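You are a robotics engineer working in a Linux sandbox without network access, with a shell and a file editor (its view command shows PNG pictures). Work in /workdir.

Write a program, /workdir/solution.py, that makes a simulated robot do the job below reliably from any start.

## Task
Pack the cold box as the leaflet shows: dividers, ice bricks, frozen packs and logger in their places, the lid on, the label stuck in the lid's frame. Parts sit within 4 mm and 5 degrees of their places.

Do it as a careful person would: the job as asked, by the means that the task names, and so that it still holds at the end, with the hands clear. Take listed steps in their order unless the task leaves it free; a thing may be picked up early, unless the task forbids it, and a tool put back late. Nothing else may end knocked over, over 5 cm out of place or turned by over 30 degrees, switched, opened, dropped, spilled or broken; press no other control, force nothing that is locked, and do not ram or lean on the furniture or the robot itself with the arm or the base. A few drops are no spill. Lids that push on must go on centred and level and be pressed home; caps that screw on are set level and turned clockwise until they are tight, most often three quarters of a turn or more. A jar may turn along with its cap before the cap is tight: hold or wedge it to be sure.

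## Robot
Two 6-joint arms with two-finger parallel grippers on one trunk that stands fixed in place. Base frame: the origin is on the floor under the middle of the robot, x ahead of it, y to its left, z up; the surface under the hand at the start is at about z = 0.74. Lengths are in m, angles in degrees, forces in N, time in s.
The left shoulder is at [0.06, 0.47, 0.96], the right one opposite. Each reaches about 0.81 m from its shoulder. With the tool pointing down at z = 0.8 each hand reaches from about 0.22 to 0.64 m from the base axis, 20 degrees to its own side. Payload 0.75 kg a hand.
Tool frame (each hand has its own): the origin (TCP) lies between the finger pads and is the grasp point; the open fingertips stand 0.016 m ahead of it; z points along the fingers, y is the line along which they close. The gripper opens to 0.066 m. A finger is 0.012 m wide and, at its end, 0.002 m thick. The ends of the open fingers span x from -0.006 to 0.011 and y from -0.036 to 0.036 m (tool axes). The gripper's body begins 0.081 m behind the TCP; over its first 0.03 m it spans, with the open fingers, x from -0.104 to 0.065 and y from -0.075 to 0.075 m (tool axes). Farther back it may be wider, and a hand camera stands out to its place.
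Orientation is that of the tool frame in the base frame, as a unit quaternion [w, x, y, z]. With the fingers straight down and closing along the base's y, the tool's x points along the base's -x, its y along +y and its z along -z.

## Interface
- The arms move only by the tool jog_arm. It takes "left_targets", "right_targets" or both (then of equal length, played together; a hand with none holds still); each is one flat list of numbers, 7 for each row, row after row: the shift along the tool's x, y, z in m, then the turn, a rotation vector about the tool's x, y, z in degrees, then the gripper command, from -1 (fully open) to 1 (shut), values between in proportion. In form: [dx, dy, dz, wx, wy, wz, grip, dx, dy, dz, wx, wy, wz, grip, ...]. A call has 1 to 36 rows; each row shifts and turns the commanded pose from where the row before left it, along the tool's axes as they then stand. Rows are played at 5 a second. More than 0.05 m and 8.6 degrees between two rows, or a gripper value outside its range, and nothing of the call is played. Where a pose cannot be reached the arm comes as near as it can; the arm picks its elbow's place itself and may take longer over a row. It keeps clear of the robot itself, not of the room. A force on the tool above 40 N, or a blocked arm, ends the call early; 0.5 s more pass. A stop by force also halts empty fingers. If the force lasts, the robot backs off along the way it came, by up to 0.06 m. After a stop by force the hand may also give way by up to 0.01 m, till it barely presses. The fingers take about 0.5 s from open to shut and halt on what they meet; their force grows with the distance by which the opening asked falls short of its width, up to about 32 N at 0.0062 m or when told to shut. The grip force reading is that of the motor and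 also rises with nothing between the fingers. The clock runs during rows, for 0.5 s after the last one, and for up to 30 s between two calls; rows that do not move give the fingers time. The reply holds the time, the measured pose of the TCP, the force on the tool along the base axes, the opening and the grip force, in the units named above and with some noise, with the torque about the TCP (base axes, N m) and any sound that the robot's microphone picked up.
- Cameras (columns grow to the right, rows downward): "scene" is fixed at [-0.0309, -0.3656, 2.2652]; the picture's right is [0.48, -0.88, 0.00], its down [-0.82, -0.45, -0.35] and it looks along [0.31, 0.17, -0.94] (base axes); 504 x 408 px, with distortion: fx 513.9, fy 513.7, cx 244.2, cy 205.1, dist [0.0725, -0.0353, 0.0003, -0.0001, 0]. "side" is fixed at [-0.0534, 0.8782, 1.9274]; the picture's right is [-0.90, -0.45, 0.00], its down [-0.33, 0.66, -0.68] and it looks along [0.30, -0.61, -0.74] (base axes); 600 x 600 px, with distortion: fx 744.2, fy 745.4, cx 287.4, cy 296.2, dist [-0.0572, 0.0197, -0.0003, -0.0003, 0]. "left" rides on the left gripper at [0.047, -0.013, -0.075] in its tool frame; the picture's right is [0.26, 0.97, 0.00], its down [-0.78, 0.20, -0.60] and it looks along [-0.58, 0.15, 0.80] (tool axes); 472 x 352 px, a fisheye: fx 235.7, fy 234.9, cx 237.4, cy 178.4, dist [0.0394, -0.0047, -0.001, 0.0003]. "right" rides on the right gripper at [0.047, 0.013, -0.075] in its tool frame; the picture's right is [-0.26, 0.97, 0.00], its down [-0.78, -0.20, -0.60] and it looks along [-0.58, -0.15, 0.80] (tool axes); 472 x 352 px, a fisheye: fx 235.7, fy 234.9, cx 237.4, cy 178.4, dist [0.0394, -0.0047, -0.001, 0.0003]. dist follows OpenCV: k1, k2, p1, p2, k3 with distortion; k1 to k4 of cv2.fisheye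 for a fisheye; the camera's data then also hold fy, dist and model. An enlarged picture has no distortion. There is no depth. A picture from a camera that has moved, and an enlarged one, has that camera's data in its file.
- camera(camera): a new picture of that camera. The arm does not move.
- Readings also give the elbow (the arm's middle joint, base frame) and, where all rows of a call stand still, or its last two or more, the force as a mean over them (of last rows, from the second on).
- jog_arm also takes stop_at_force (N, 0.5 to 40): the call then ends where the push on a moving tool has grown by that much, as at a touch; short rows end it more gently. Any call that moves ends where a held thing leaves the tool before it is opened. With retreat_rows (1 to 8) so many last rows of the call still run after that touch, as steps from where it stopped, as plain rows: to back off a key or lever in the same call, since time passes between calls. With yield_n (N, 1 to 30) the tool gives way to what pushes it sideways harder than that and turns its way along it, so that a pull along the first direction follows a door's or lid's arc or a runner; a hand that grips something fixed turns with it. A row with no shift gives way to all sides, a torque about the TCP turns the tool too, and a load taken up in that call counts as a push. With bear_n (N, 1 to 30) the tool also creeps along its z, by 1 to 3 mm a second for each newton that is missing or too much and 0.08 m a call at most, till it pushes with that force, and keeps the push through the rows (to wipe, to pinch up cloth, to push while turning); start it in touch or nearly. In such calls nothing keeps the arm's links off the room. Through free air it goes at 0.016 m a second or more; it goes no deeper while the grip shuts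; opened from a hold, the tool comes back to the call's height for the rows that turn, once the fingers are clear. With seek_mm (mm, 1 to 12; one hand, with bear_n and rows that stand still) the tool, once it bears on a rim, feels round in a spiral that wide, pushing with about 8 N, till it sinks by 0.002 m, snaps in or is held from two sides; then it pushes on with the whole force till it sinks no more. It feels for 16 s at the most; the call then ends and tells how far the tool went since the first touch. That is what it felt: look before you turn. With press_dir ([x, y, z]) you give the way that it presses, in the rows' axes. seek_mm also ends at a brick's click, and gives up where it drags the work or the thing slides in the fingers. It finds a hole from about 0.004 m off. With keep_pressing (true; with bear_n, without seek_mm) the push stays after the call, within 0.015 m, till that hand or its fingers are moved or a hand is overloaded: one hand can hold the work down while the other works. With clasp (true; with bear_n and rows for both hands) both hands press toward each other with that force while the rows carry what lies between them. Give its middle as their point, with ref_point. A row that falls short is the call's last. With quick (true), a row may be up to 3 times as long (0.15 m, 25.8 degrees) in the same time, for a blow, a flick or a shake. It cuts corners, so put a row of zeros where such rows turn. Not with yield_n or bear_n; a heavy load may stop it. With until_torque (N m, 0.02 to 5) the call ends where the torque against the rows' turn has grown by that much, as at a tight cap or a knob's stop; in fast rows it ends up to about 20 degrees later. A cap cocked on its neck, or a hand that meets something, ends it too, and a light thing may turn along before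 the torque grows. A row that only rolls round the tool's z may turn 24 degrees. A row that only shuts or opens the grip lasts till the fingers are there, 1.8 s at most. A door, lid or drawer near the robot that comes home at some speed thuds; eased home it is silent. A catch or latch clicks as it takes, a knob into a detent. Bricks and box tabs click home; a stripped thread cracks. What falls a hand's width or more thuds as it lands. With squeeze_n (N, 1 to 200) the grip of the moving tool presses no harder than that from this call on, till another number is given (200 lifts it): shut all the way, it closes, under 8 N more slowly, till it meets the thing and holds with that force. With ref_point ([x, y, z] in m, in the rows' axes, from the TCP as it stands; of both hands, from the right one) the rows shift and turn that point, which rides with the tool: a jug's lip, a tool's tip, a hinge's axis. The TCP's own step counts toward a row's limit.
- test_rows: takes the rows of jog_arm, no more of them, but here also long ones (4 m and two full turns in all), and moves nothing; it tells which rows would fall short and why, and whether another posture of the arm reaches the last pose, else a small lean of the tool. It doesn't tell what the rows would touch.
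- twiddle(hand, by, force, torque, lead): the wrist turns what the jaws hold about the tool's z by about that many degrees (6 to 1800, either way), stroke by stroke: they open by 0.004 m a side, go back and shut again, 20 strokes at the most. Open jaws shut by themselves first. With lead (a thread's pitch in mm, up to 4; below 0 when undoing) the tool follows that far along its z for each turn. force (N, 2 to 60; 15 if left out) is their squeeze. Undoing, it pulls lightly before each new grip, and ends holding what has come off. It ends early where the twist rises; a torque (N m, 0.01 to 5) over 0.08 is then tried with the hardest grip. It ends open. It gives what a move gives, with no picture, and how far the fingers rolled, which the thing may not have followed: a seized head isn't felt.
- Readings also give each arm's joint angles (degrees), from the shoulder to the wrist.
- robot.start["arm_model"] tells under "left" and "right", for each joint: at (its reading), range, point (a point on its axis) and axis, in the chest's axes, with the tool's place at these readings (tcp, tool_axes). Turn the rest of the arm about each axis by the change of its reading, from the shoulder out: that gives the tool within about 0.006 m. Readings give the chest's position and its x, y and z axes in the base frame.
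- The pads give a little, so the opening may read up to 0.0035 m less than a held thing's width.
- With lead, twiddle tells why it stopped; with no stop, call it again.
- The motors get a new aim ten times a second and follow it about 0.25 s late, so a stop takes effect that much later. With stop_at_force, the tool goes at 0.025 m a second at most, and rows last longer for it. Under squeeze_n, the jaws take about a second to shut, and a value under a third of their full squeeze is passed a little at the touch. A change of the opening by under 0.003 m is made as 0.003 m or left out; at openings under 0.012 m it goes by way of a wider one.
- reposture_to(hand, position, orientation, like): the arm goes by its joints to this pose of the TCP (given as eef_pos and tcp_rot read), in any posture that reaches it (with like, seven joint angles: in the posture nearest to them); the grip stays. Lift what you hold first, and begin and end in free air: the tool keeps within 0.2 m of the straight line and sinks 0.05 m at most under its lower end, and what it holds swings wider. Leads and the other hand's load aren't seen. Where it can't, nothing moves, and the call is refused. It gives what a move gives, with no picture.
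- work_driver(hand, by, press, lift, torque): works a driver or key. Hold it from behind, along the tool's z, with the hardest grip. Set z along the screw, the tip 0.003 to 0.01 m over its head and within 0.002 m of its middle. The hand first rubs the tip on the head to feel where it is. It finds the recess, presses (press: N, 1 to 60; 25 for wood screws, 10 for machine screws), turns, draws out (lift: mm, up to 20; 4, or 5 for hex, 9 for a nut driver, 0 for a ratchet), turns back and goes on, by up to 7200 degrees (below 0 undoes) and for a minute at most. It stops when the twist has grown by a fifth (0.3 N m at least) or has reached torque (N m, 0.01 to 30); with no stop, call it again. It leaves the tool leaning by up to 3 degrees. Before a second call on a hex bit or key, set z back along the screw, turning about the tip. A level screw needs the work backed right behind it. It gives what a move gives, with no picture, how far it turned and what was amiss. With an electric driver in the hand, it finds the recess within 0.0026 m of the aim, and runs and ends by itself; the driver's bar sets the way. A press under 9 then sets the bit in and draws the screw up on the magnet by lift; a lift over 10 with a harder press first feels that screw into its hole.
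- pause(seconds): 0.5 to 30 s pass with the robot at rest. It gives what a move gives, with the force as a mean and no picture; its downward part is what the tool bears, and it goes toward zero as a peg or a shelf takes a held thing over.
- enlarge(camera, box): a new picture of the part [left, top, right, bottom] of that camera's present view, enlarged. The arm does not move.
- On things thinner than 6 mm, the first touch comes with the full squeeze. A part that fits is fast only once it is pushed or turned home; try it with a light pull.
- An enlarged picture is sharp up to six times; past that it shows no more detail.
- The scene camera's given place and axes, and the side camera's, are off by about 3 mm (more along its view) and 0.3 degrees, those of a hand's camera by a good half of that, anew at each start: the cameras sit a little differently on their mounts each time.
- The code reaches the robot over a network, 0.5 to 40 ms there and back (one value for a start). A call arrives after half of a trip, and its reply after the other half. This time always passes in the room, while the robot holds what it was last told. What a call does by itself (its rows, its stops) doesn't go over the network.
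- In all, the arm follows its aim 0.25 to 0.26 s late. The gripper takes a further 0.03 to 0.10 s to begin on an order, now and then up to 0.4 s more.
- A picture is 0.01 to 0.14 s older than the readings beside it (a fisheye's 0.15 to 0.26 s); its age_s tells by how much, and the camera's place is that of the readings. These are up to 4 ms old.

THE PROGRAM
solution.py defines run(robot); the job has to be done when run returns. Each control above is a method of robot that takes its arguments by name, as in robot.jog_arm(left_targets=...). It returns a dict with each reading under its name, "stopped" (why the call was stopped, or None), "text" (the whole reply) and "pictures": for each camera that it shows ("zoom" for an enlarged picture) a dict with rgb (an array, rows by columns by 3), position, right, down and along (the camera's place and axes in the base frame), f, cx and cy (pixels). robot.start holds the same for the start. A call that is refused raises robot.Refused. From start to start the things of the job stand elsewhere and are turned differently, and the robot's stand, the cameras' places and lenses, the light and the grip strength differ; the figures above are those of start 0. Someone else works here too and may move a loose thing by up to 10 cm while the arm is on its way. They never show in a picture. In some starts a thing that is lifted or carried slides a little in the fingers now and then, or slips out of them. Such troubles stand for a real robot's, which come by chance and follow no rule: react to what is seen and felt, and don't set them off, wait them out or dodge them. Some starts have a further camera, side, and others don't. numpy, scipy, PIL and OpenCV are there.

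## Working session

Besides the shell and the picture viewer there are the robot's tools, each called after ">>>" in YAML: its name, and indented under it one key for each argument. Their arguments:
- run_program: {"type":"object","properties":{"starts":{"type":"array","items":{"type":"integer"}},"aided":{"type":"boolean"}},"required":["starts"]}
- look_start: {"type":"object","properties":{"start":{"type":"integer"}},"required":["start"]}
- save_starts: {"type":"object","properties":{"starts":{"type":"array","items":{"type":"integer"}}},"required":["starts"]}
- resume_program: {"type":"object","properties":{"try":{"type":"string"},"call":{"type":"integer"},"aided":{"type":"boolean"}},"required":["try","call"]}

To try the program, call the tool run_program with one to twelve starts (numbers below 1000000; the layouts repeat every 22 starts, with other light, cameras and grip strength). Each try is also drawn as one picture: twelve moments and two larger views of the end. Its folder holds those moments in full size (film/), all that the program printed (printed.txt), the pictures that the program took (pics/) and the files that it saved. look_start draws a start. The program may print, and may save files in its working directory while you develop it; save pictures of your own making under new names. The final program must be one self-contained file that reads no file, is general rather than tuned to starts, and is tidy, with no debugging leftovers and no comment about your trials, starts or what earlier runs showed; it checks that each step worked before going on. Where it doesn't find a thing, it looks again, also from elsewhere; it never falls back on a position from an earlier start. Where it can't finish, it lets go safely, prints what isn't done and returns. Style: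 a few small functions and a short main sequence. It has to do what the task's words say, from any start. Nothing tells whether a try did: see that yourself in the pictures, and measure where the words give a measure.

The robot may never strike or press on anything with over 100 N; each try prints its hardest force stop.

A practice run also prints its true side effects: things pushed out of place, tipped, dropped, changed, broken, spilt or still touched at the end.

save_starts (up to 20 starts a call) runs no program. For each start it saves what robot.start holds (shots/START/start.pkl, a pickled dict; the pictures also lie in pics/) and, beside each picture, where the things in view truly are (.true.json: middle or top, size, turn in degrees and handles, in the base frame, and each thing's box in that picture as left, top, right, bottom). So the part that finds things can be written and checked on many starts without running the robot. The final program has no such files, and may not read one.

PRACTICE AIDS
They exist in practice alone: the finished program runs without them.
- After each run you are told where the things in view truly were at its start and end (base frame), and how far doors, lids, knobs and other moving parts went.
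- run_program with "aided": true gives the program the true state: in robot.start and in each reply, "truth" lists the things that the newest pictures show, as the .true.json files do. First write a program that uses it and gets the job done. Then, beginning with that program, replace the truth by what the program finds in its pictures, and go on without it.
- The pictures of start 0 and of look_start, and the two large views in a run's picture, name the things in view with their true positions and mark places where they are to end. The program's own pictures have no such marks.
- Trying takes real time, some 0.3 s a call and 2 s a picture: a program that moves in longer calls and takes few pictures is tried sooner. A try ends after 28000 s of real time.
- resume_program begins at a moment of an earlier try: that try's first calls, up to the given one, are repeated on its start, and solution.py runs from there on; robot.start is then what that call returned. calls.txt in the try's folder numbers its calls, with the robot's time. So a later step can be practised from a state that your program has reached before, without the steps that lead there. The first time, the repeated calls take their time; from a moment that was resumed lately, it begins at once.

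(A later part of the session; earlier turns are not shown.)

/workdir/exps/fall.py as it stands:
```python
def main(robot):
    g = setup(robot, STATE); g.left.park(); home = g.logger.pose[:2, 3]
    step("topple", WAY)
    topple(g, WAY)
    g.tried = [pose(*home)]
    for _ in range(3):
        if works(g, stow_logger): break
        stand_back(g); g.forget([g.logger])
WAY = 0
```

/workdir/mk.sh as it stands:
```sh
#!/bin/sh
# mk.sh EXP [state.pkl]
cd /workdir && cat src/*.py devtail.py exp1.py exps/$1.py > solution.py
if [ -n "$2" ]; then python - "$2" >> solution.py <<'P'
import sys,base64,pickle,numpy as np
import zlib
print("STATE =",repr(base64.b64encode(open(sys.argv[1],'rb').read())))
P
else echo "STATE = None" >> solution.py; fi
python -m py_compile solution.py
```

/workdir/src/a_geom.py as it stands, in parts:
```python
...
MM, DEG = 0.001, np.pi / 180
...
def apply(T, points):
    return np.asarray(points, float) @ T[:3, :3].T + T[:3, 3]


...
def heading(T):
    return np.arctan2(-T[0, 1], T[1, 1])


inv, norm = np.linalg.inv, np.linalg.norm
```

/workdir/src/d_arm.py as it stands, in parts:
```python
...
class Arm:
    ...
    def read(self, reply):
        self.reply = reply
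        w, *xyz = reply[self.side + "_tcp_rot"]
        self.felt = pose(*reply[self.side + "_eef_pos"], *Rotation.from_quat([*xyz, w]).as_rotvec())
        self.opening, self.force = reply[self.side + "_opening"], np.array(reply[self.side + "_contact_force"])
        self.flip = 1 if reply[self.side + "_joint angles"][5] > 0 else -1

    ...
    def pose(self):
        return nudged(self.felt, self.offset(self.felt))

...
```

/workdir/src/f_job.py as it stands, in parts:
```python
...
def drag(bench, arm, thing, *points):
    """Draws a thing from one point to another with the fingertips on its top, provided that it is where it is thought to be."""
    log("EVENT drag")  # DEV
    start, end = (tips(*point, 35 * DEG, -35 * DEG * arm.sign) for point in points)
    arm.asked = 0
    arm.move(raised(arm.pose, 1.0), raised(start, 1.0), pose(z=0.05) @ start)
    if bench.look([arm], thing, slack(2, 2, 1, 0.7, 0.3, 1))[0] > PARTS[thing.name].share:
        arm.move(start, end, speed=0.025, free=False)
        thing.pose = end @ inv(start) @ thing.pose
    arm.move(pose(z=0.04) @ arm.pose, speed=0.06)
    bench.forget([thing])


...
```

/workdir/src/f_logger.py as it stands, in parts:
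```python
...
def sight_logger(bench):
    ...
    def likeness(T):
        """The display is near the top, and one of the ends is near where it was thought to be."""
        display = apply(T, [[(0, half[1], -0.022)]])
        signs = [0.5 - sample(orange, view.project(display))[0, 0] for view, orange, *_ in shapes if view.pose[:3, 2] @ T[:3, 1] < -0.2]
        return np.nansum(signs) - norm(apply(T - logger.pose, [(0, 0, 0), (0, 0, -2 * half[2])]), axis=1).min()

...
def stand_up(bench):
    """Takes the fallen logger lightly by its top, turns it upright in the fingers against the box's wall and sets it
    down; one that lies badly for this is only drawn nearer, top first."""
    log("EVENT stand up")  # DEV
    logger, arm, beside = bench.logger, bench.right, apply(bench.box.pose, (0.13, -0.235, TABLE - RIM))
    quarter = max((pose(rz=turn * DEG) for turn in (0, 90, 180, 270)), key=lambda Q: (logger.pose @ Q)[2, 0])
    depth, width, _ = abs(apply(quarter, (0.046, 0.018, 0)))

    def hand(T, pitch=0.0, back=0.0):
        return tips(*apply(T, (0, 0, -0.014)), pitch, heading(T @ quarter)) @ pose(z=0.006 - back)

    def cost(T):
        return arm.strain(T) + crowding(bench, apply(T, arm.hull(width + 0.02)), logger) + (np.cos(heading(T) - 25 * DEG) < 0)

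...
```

```bash
cd /workdir && cut -c1-130 runs/049_start70/log.txt | grep -E "TRUE|EVENT|plan|grip|SEAT" | head -30; sed -i 's/^WAY = .*/WAY = 0/' exps/fall.py; ./mk.sh fall runs/036_start60/pack0.pkl
```

```text
  TRUE [0.646, -0.196, 0.765] -91.0 67 [0.74, 0.789] est-true [ 3.8 -0.6 -4.6] rot [-65.7   0.1  -0.2]
EVENT stand up
  plan -90 -90 -5.0 1.76
EVENT drag
  TRUE [0.646, -0.196, 0.765] -91.0 67 [0.74, 0.789] est-true [ 2.9 -1.1 -1.9] rot [-66.5   0.2  -0.1]
  TRUE [0.647, -0.204, 0.749] -90.0 90 [0.74, 0.758] est-true [1.7 0.8 3.6] rot [  15.5 -119.8  120. ]
EVENT stand up
  plan -90 91 25.0 0.314
EVENT drag
  TRUE [0.647, -0.204, 0.749] -90.0 90 [0.74, 0.758] est-true [4.7 0.1 0.9] rot [  16.4 -119.6  119.1]
  TRUE [0.554, -0.226, 0.749] 154.0 90 [0.74, 0.758] est-true [1.5 0.4 1.1] rot [ -13.3 -112.1  126.9]
EVENT stand up
  plan -90 77 10.0 0.0
  TRUE [0.554, -0.226, 0.749] 154.0 90 [0.74, 0.758] est-true [ 1.8  1.1 -0.1] rot [  -9.8 -114.3  125.8]
 grip r 0.0461 4.1
 grip r 0.0578 0.1
 grip r 0.0648 0.0
  TRUE [0.572, -0.243, 0.782] -90.0 180 [0.74, 0.825] est-true [ 4.2 -1.3 -5.3] rot [   0.7    0.1 -179.9]
  plan -0.075 right 0 [15.     0.    -0.078  0.003  0.     0.016]
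  TRUE [0.572, -0.243, 0.782] -90.0 180 [0.74, 0.825] est-true [ 2.  -1.6 -0.3] rot [ 0.1 -0.1  0. ]
 grip r 0.0169 33.3
EVENT stopped in row 6 (right hand): the held thing left the tool; the commanded pose is now the measured one
EVENT the logger slipped out
 grip l 0.0659 0.0
 grip r 0.006 0.1
  TRUE [0.478, -0.243, 0.763] -90.0 90 [0.74, 0.786] est-true [ 4.8  1.3 -3.6] rot [-129.8   -2.3  124.2]
EVENT stand up
  plan 180 1 25.0 0.309
EVENT drag
  TRUE [0.478, -0.243, 0.763] -90.0 90 [0.74, 0.786] est-true [ 4.9  1.7 -3.1] rot [-129.8   -0.8  124.5]
```

>>> resume_program:
  try: "036_start60"
  call: 358
  aided: true

```text
start 60: the program ran to its end; ended at 843 s after 32 calls; force stops 0; side effects: none; picture: runs/050_start60/film.png
truly, at the start (base frame, m): card divider middle [0.356, -0.229, 0.799], turned -80.0 degrees; card divider middle [0.363, -0.269, 0.799], turned -80.0 degrees; card divider middle [0.37, -0.308, 0.799], turned -80.0 degrees; card divider middle [0.378, -0.348, 0.799], turned -80.0 degrees; card divider middle [0.385, -0.387, 0.799], turned -80.0 degrees; card divider middle [0.392, -0.426, 0.799], turned -80.0 degrees; ice brick middle [0.643, 0.317, 0.805], turned -104.0 degrees; ice brick middle [0.629, 0.261, 0.805], turned -104.0 degrees; ice brick middle [0.615, 0.204, 0.805], turned -104.0 degrees; frozen portion pack middle [0.368, 0.442, 0.808], turned -88.0 degrees; frozen portion pack middle [0.366, 0.378, 0.808], turned -88.0 degrees; frozen portion pack middle [0.364, 0.314, 0.808], turned -88.0 degrees; frozen portion pack middle [0.362, 0.25, 0.808], turned -88.0 degrees; temperature logger middle [0.588, -0.211, 0.782], turned -96.0 degrees; cold box lid middle [0.646, -0.012, 0.765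], turned -90.0 degrees; shipping label middle [0.548, -0.395, 0.815], turned -87.0 degrees
truly, at the end (base frame, m): card divider middle [0.412, 0.093, 0.818], turned -90.0 degrees; card divider middle [0.41, 0.055, 0.818], turned -90.0 degrees; card divider middle [0.41, 0.017, 0.818], turned -90.0 degrees; card divider middle [0.411, -0.013, 0.818], turned -90.0 degrees; card divider middle [0.41, -0.089, 0.818], turned -90.0 degrees; card divider middle [0.412, -0.051, 0.818], turned -90.0 degrees; ice brick middle [0.414, 0.003, 0.824], turned -90.0 degrees; ice brick middle [0.413, 0.11, 0.824], turned -90.0 degrees; ice brick middle [0.413, -0.102, 0.824], turned -90.0 degrees; frozen portion pack middle [0.41, -0.069, 0.827], turned -88.0 degrees; frozen portion pack middle [0.409, 0.076, 0.827], turned -88.0 degrees; frozen portion pack middle [0.41, 0.037, 0.827], turned -88.0 degrees; frozen portion pack middle [0.412, -0.03, 0.827], turned -88.0 degrees; temperature logger middle [0.41, -0.136, 0.845], turned -91.0 degrees; cold box lid middle [0.646, -0.012, 0.765], turned -90.0 degrees; shipping label middle [0.548, -0.395, 0.815], turned -87.0 degrees
```

```bash
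cd /workdir && cut -c1-130 runs/050_start60/log.txt | grep -E "TRUE|EVENT|plan|grip|SEAT" | head -30
```

```text
  TRUE [0.633, -0.21, 0.782] -100.0 0 [0.74, 0.825] est-true [2.4 1.1 2.8] rot [-178.5   14.    -1.9]
  plan -0.074 right 0 [30.     0.    -0.075  0.002  0.     0.019]
  TRUE [0.633, -0.21, 0.782] -100.0 0 [0.74, 0.825] est-true [ 1.2 -1.6 -0.1] rot [ -1.1   0.1 -12.4]
 grip r 0.0173 27.6
  TRUE [0.41, -0.131, 0.969] -89.0 1 [0.926, 1.011] est-true [-0.6  0.2  1. ] rot [ 1.  -0.8  0.8]
 grip r 0.0241 0.0
  TRUE [0.41, -0.136, 0.845] -91.0 0 [0.803, 0.888] est-true [1.3 1.6 1. ] rot [-1.3 -0.  -2.4]
  SEAT logger [1.   0.77] [-0.2 -1.3  0.9 -1.3 -0.  -2.4]
```

```bash
cd /workdir && cut -c1-130 runs/049_start70/log.txt | grep -E "TRUE|EVENT|plan|grip|SEAT" | tail -n +31; grep -n -E "pic|TRUE" runs/049_start70/log.txt | head -16 | cut -c1-60; grep -B6 "held thing left" runs/049_start70/log.txt | cut -c1-140 | head -8
```

```text
  TRUE [0.571, -0.241, 0.763] -90.0 90 [0.74, 0.786] est-true [ 4.   1.3 -3.5] rot [  0.5 -90.    0.2]
EVENT stand up
  plan 0 0 -5.0 0.0
  TRUE [0.571, -0.241, 0.763] -90.0 90 [0.74, 0.786] est-true [ 2.9  0.5 -2.1] rot [  1.7 -90.5  -0.5]
 grip r 0.0178 3.5
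 grip r 0.0298 0.0
 grip r 0.0368 0.0
  TRUE [0.575, -0.246, 0.782] -91.0 180 [0.74, 0.825] est-true [ 3.5  1.4 -0.2] rot [ 0.4 -1.7  0.4]
  plan -0.072 right 0 [10.     0.003 -0.078  0.007  0.     0.028]
  TRUE [0.575, -0.246, 0.782] -91.0 180 [0.74, 0.825] est-true [ 2.2 -0.3 -0.3] rot [ 0.  -0.1 -0.6]
 grip r 0.0169 32.8
  TRUE [0.407, -0.133, 0.964] -90.0 179 [0.921, 1.006] est-true [-0.4  0.3  0.2] rot [-0.7  0.8 -0.4]
 grip r 0.0239 0.1
  TRUE [0.412, -0.135, 0.845] -90.0 180 [0.803, 0.888] est-true [-0.1 -0.8  3.7] rot [-0.6 -0.1  0.2]
  SEAT logger [1.   0.92] [ 0.5 -2.9  3.7 -0.6 -0.1  0.2]
7:  pic 0
9:  pic 1
12:  pic 2
14:  TRUE [0.646, -0.196, 0.765] -91.0 67 [0.74, 0.789] est-
20:  pic 3
22:  TRUE [0.646, -0.196, 0.765] -91.0 67 [0.74, 0.789] est-
26:  pic 4
28:  pic 5
31:  pic 6
33:  TRUE [0.647, -0.204, 0.749] -90.0 90 [0.74, 0.758] est-
39:  pic 7
41:  TRUE [0.647, -0.204, 0.749] -90.0 90 [0.74, 0.758] est-
45:  pic 8
47:  pic 9
50:  pic 10
52:  TRUE [0.554, -0.226, 0.749] 154.0 90 [0.74, 0.758] est-
  loc r [ 1.5 -2.4 -2.4  0.1  0.   0. ] sd [0.4 0.4 0.2 0.1 0.2 0.1] off [-1.4 -3.1 -1.5  1.2 -0.3 -5.2]
  TRUE [0.572, -0.243, 0.782] -90.0 180 [0.74, 0.825] est-true [ 2.  -1.6 -0.3] rot [ 0.1 -0.1  0. ]
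 mv r 913.8 [ 0.567 -0.242  0.854] miss [-1.5  4.4 -1.   0.1  0.3  0.3] F [1.6 1.3 3.7] 0.0398
 mv r 915.3 [ 0.567 -0.245  0.824] miss [-1.4  1.3 -2.   0.1  0.4  0.2] F [-0.2  1.   3.4] 0.0398
 grip r 0.0169 33.3
  in hand [ 0.901  0.     2.066  0.    -0.153  0.   ]
EVENT stopped in row 6 (right hand): the held thing left the tool; the commanded pose is now the measured one
STOP right stopped in row 6 (right hand): the held thing left the tool; the commanded pose is now the measured one [ 3.044  2.135 14.719  0.
```

```bash
cd /workdir && python - <<'E'
def sub(f, a, b):
    t = open(f).read(); assert t.count(a) == 1, (f, a, t.count(a)); open(f, "w").write(t.replace(a, b))
L = "src/f_logger.py"
sub(L, "The display is near the top, and one of the ends is near where it was thought to be.", "The display is near the top, the foot is near where it was, and the logger has not turned end for end.")
sub(L, "- norm(apply(T - logger.pose, [(0, 0, 0), (0, 0, -2 * half[2])]), axis=1).min()", "- norm(apply(T - logger.pose, (0, 0, -2 * half[2]))) + 0.2 * T[:3, 2] @ logger.pose[:3, 2]")
sub("src/f_job.py", """        thing.pose = end @ inv(start) @ thing.pose
""", "")
E
sed -i 's/^WAY = .*/WAY = 90/' exps/fall.py; ./mk.sh fall runs/036_start70/pack0.pkl
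```

```text
(no output)
```

>>> resume_program:
  try: "036_start70"
  call: 345
  aided: true

```text
start 70: the program ran to its end; ended at 1083 s after 157 calls; force stops 0; side effects: none; picture: runs/051_start70/film.png
truly, at the start (base frame, m): card divider middle [0.393, -0.265, 0.799], turned -92.0 degrees; card divider middle [0.391, -0.305, 0.799], turned -92.0 degrees; card divider middle [0.389, -0.345, 0.799], turned -92.0 degrees; card divider middle [0.388, -0.385, 0.799], turned -92.0 degrees; card divider middle [0.386, -0.425, 0.799], turned -92.0 degrees; card divider middle [0.385, -0.465, 0.799], turned -92.0 degrees; ice brick middle [0.66, 0.323, 0.805], turned -91.0 degrees; ice brick middle [0.659, 0.265, 0.805], turned -91.0 degrees; ice brick middle [0.658, 0.207, 0.805], turned -91.0 degrees; frozen portion pack middle [0.438, 0.404, 0.808], turned -74.0 degrees; frozen portion pack middle [0.452, 0.342, 0.808], turned -74.0 degrees; frozen portion pack middle [0.465, 0.279, 0.808], turned -74.0 degrees; frozen portion pack middle [0.479, 0.217, 0.808], turned -74.0 degrees; temperature logger middle [0.636, -0.233, 0.782], turned -98.0 degrees; cold box lid middle [0.64, -0.004, 0.765], turned -90.0 degrees; shipping label middle [0.59, -0.414, 0.815], turned -113.0 degrees
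truly, at the end (base frame, m): card divider middle [0.411, 0.095, 0.818], turned -90.0 degrees; card divider middle [0.411, 0.057, 0.818], turned -90.0 degrees; card divider middle [0.41, 0.019, 0.818], turned -90.0 degrees; card divider middle [0.412, -0.049, 0.818], turned -90.0 degrees; card divider middle [0.411, -0.087, 0.818], turned -90.0 degrees; card divider middle [0.411, -0.011, 0.818], turned -90.0 degrees; ice brick middle [0.414, 0.005, 0.824], turned -90.0 degrees; ice brick middle [0.411, 0.112, 0.824], turned -90.0 degrees; ice brick middle [0.413, -0.1, 0.824], turned -90.0 degrees; frozen portion pack middle [0.411, -0.068, 0.827], turned -85.0 degrees; frozen portion pack middle [0.411, -0.03, 0.827], turned -85.0 degrees; frozen portion pack middle [0.409, 0.077, 0.827], turned -89.0 degrees; frozen portion pack middle [0.412, 0.039, 0.827], turned -87.0 degrees; temperature logger middle [0.548, -0.277, 0.749], turned -103.0 degrees; cold box lid middle [0.64, 0.002, 0.765], turned -90.0 degrees; shipping label middle [0.59, -0.414, 0.815], turned -113.0 degrees
Trouble: no logger is to be seen
Trouble: no logger is to be seen
Trouble: no logger is to be seen
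```

```bash
cd /workdir && cut -c1-130 runs/051_start70/log.txt | grep -E "TRUE|EVENT|plan|SEAT" | head -30; ./mk.sh all2
```

```text
  TRUE [0.646, -0.196, 0.765] -91.0 67 [0.74, 0.789] est-true [ 3.7 -0.7 -5.6] rot [-66.3   0.2  -0.3]
EVENT stand up
  plan -90 -90 -5.0 1.762
EVENT drag
  TRUE [0.646, -0.196, 0.765] -91.0 67 [0.74, 0.789] est-true [ 3.  -1.2 -2. ] rot [-66.8   0.2  -0.3]
  TRUE [0.646, -0.206, 0.749] -91.0 90 [0.74, 0.758] est-true [1.5 1.1 2.6] rot [-89.5  11.2  10.4]
EVENT stand up
  plan -90 -90 -5.0 1.757
EVENT drag
  TRUE [0.646, -0.206, 0.749] -91.0 90 [0.74, 0.758] est-true [ 4.9 -0.7  0.3] rot [-88.8  12.2  11.4]
  TRUE [0.548, -0.274, 0.749] 140.0 90 [0.74, 0.758] est-true [ 3.7 -0.3 -3.2] rot [-90.   -3.4   5. ]
EVENT stand up
  plan -90 -85 10.0 1.0
EVENT drag
  TRUE [0.548, -0.274, 0.749] 140.0 90 [0.74, 0.758] est-true [ 3.  -1.1 -1.8] rot [-90.   -3.4   4.8]
  TRUE [0.543, -0.276, 0.749] 82.0 90 [0.74, 0.758] est-true [ 3.7  0.1 -1.8] rot [-90.2   2.6  11.2]
EVENT stand up
  plan -90 -84 10.0 1.0
EVENT drag
  TRUE [0.543, -0.276, 0.749] 82.0 90 [0.74, 0.758] est-true [ 3.2 -0.7 -1.2] rot [-90.3  -0.4   8.4]
EVENT not seen logger
EVENT not seen logger
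EVENT not seen logger
EVENT no logger is to be seen
  TRUE [0.544, -0.275, 0.749] -70.0 90 [0.74, 0.758] est-true [2.4 0.9 0.5] rot [-90.2   4.7  14. ]
EVENT stand up
  plan -90 -84 10.0 1.0
EVENT drag
  TRUE [0.544, -0.275, 0.749] -70.0 90 [0.74, 0.758] est-true [ 4.  -0.3  0.8] rot [-89.9   4.7  13.7]
  TRUE [0.544, -0.275, 0.749] -70.0 90 [0.74, 0.758] est-true [ 3.3  0.5 -1.2] rot [-90.2   2.5  11.4]
```

```bash
cd /workdir && python - <<'E'
def sub(f, a, b):
    t = open(f).read(); assert t.count(a) == 1, (f, a, t.count(a)); open(f, "w").write(t.replace(a, b))
L = "src/f_logger.py"
sub(L, " + (np.cos(heading(T) - 25 * DEG) < 0)", "")
sub(L, "is only drawn nearer, top first.", "is only drawn nearer.")
E
./mk.sh fall runs/036_start70/pack0.pkl
```

```text
(no output)
```

>>> resume_program:
  try: "036_start70"
  call: 345
  aided: true

```text
start 70: the program ran to its end; ended at 947 s after 68 calls; force stops 0; side effects: none; picture: runs/052_start70/film.png
truly, at the start (base frame, m): card divider middle [0.393, -0.265, 0.799], turned -92.0 degrees; card divider middle [0.391, -0.305, 0.799], turned -92.0 degrees; card divider middle [0.389, -0.345, 0.799], turned -92.0 degrees; card divider middle [0.388, -0.385, 0.799], turned -92.0 degrees; card divider middle [0.386, -0.425, 0.799], turned -92.0 degrees; card divider middle [0.385, -0.465, 0.799], turned -92.0 degrees; ice brick middle [0.66, 0.323, 0.805], turned -91.0 degrees; ice brick middle [0.659, 0.265, 0.805], turned -91.0 degrees; ice brick middle [0.658, 0.207, 0.805], turned -91.0 degrees; frozen portion pack middle [0.438, 0.404, 0.808], turned -74.0 degrees; frozen portion pack middle [0.452, 0.342, 0.808], turned -74.0 degrees; frozen portion pack middle [0.465, 0.279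, 0.808], turned -74.0 degrees; frozen portion pack middle [0.479, 0.217, 0.808], turned -74.0 degrees; temperature logger middle [0.636, -0.233, 0.782], turned -98.0 degrees; cold box lid middle [0.64, -0.004, 0.765], turned -90.0 degrees; shipping label middle [0.59, -0.414, 0.815], turned -113.0 degrees
truly, at the end (base frame, m): card divider middle [0.411, 0.095, 0.818], turned -90.0 degrees; card divider middle [0.411, 0.056, 0.818], turned -90.0 degrees; card divider middle [0.41, 0.018, 0.818], turned -90.0 degrees; card divider middle [0.412, -0.049, 0.818], turned -90.0 degrees; card divider middle [0.411, -0.087, 0.818], turned -90.0 degrees; card divider middle [0.411, -0.011, 0.818], turned -90.0 degrees; ice brick middle [0.414, 0.004, 0.824], turned -90.0 degrees; ice brick middle [0.411, 0.112, 0.824], turned -90.0 degrees; ice brick middle [0.413, -0.1, 0.824], turned -90.0 degrees; frozen portion pack middle [0.411, -0.068, 0.827], turned -84.0 degrees; frozen portion pack middle [0.411, -0.031, 0.827], turned -84.0 degrees; frozen portion pack middle [0.409, 0.077, 0.827], turned -88.0 degrees; frozen portion pack middle [0.412, 0.039, 0.827], turned -87.0 degrees; temperature logger middle [0.411, -0.134, 0.845], turned -90.0 degrees; cold box lid middle [0.64, -0.001, 0.765], turned -90.0 degrees; shipping label middle [0.59, -0.414, 0.815], turned -113.0 degrees
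```

```bash
cd /workdir && cut -c1-130 runs/052_start70/log.txt | grep -E "TRUE|EVENT|plan|SEAT" | head -30; ./mk.sh all2
```

```text
  TRUE [0.648, -0.201, 0.764] -91.0 69 [0.74, 0.788] est-true [ 3.  -0.1 -3.6] rot [-66.6  -0.1   0.1]
EVENT stand up
  plan -90 -90 -5.0 0.74
EVENT drag
  TRUE [0.648, -0.201, 0.764] -91.0 69 [0.74, 0.788] est-true [ 2.5 -0.7 -1.2] rot [-67.2   0.2   0.2]
  TRUE [0.648, -0.209, 0.749] -89.0 90 [0.74, 0.758] est-true [2.5 0.4 0.3] rot [-89.9   5.3   7.8]
EVENT stand up
  plan -90 -88 -5.0 0.757
EVENT drag
  TRUE [0.648, -0.209, 0.749] -89.0 90 [0.74, 0.758] est-true [1.6 0.4 0.6] rot [-90.    2.9   5.5]
  TRUE [0.547, -0.274, 0.749] 146.0 90 [0.74, 0.758] est-true [2.  0.4 2.8] rot [-90.1   6.8  16.1]
EVENT stand up
  plan -90 -84 -5.0 0.0
  TRUE [0.547, -0.274, 0.749] 146.0 90 [0.74, 0.758] est-true [ 1.3 -1.8  1.7] rot [-89.1   6.1  15.9]
  TRUE [0.57, -0.228, 0.782] -90.0 0 [0.74, 0.825] est-true [1.5 1.2 2.2] rot [ 0.9 -2.2  0.9]
  plan -0.075 right 0 [15.     0.    -0.078  0.003  0.     0.015]
  TRUE [0.57, -0.228, 0.782] -90.0 0 [0.74, 0.825] est-true [ 1.4 -0.4  0. ] rot [ 0.3 -0.1  0.4]
  TRUE [0.409, -0.133, 0.97] -91.0 1 [0.927, 1.013] est-true [-0.3 -1.6  0.7] rot [-1.5 -1.3 -0.8]
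  TRUE [0.411, -0.134, 0.845] -90.0 0 [0.803, 0.888] est-true [ 0.1 -1.8  3.3] rot [ 0.1 -0.   0.5]
  SEAT logger [1. 1.] [-0.  -3.1  3.3  0.1 -0.   0.5]
```

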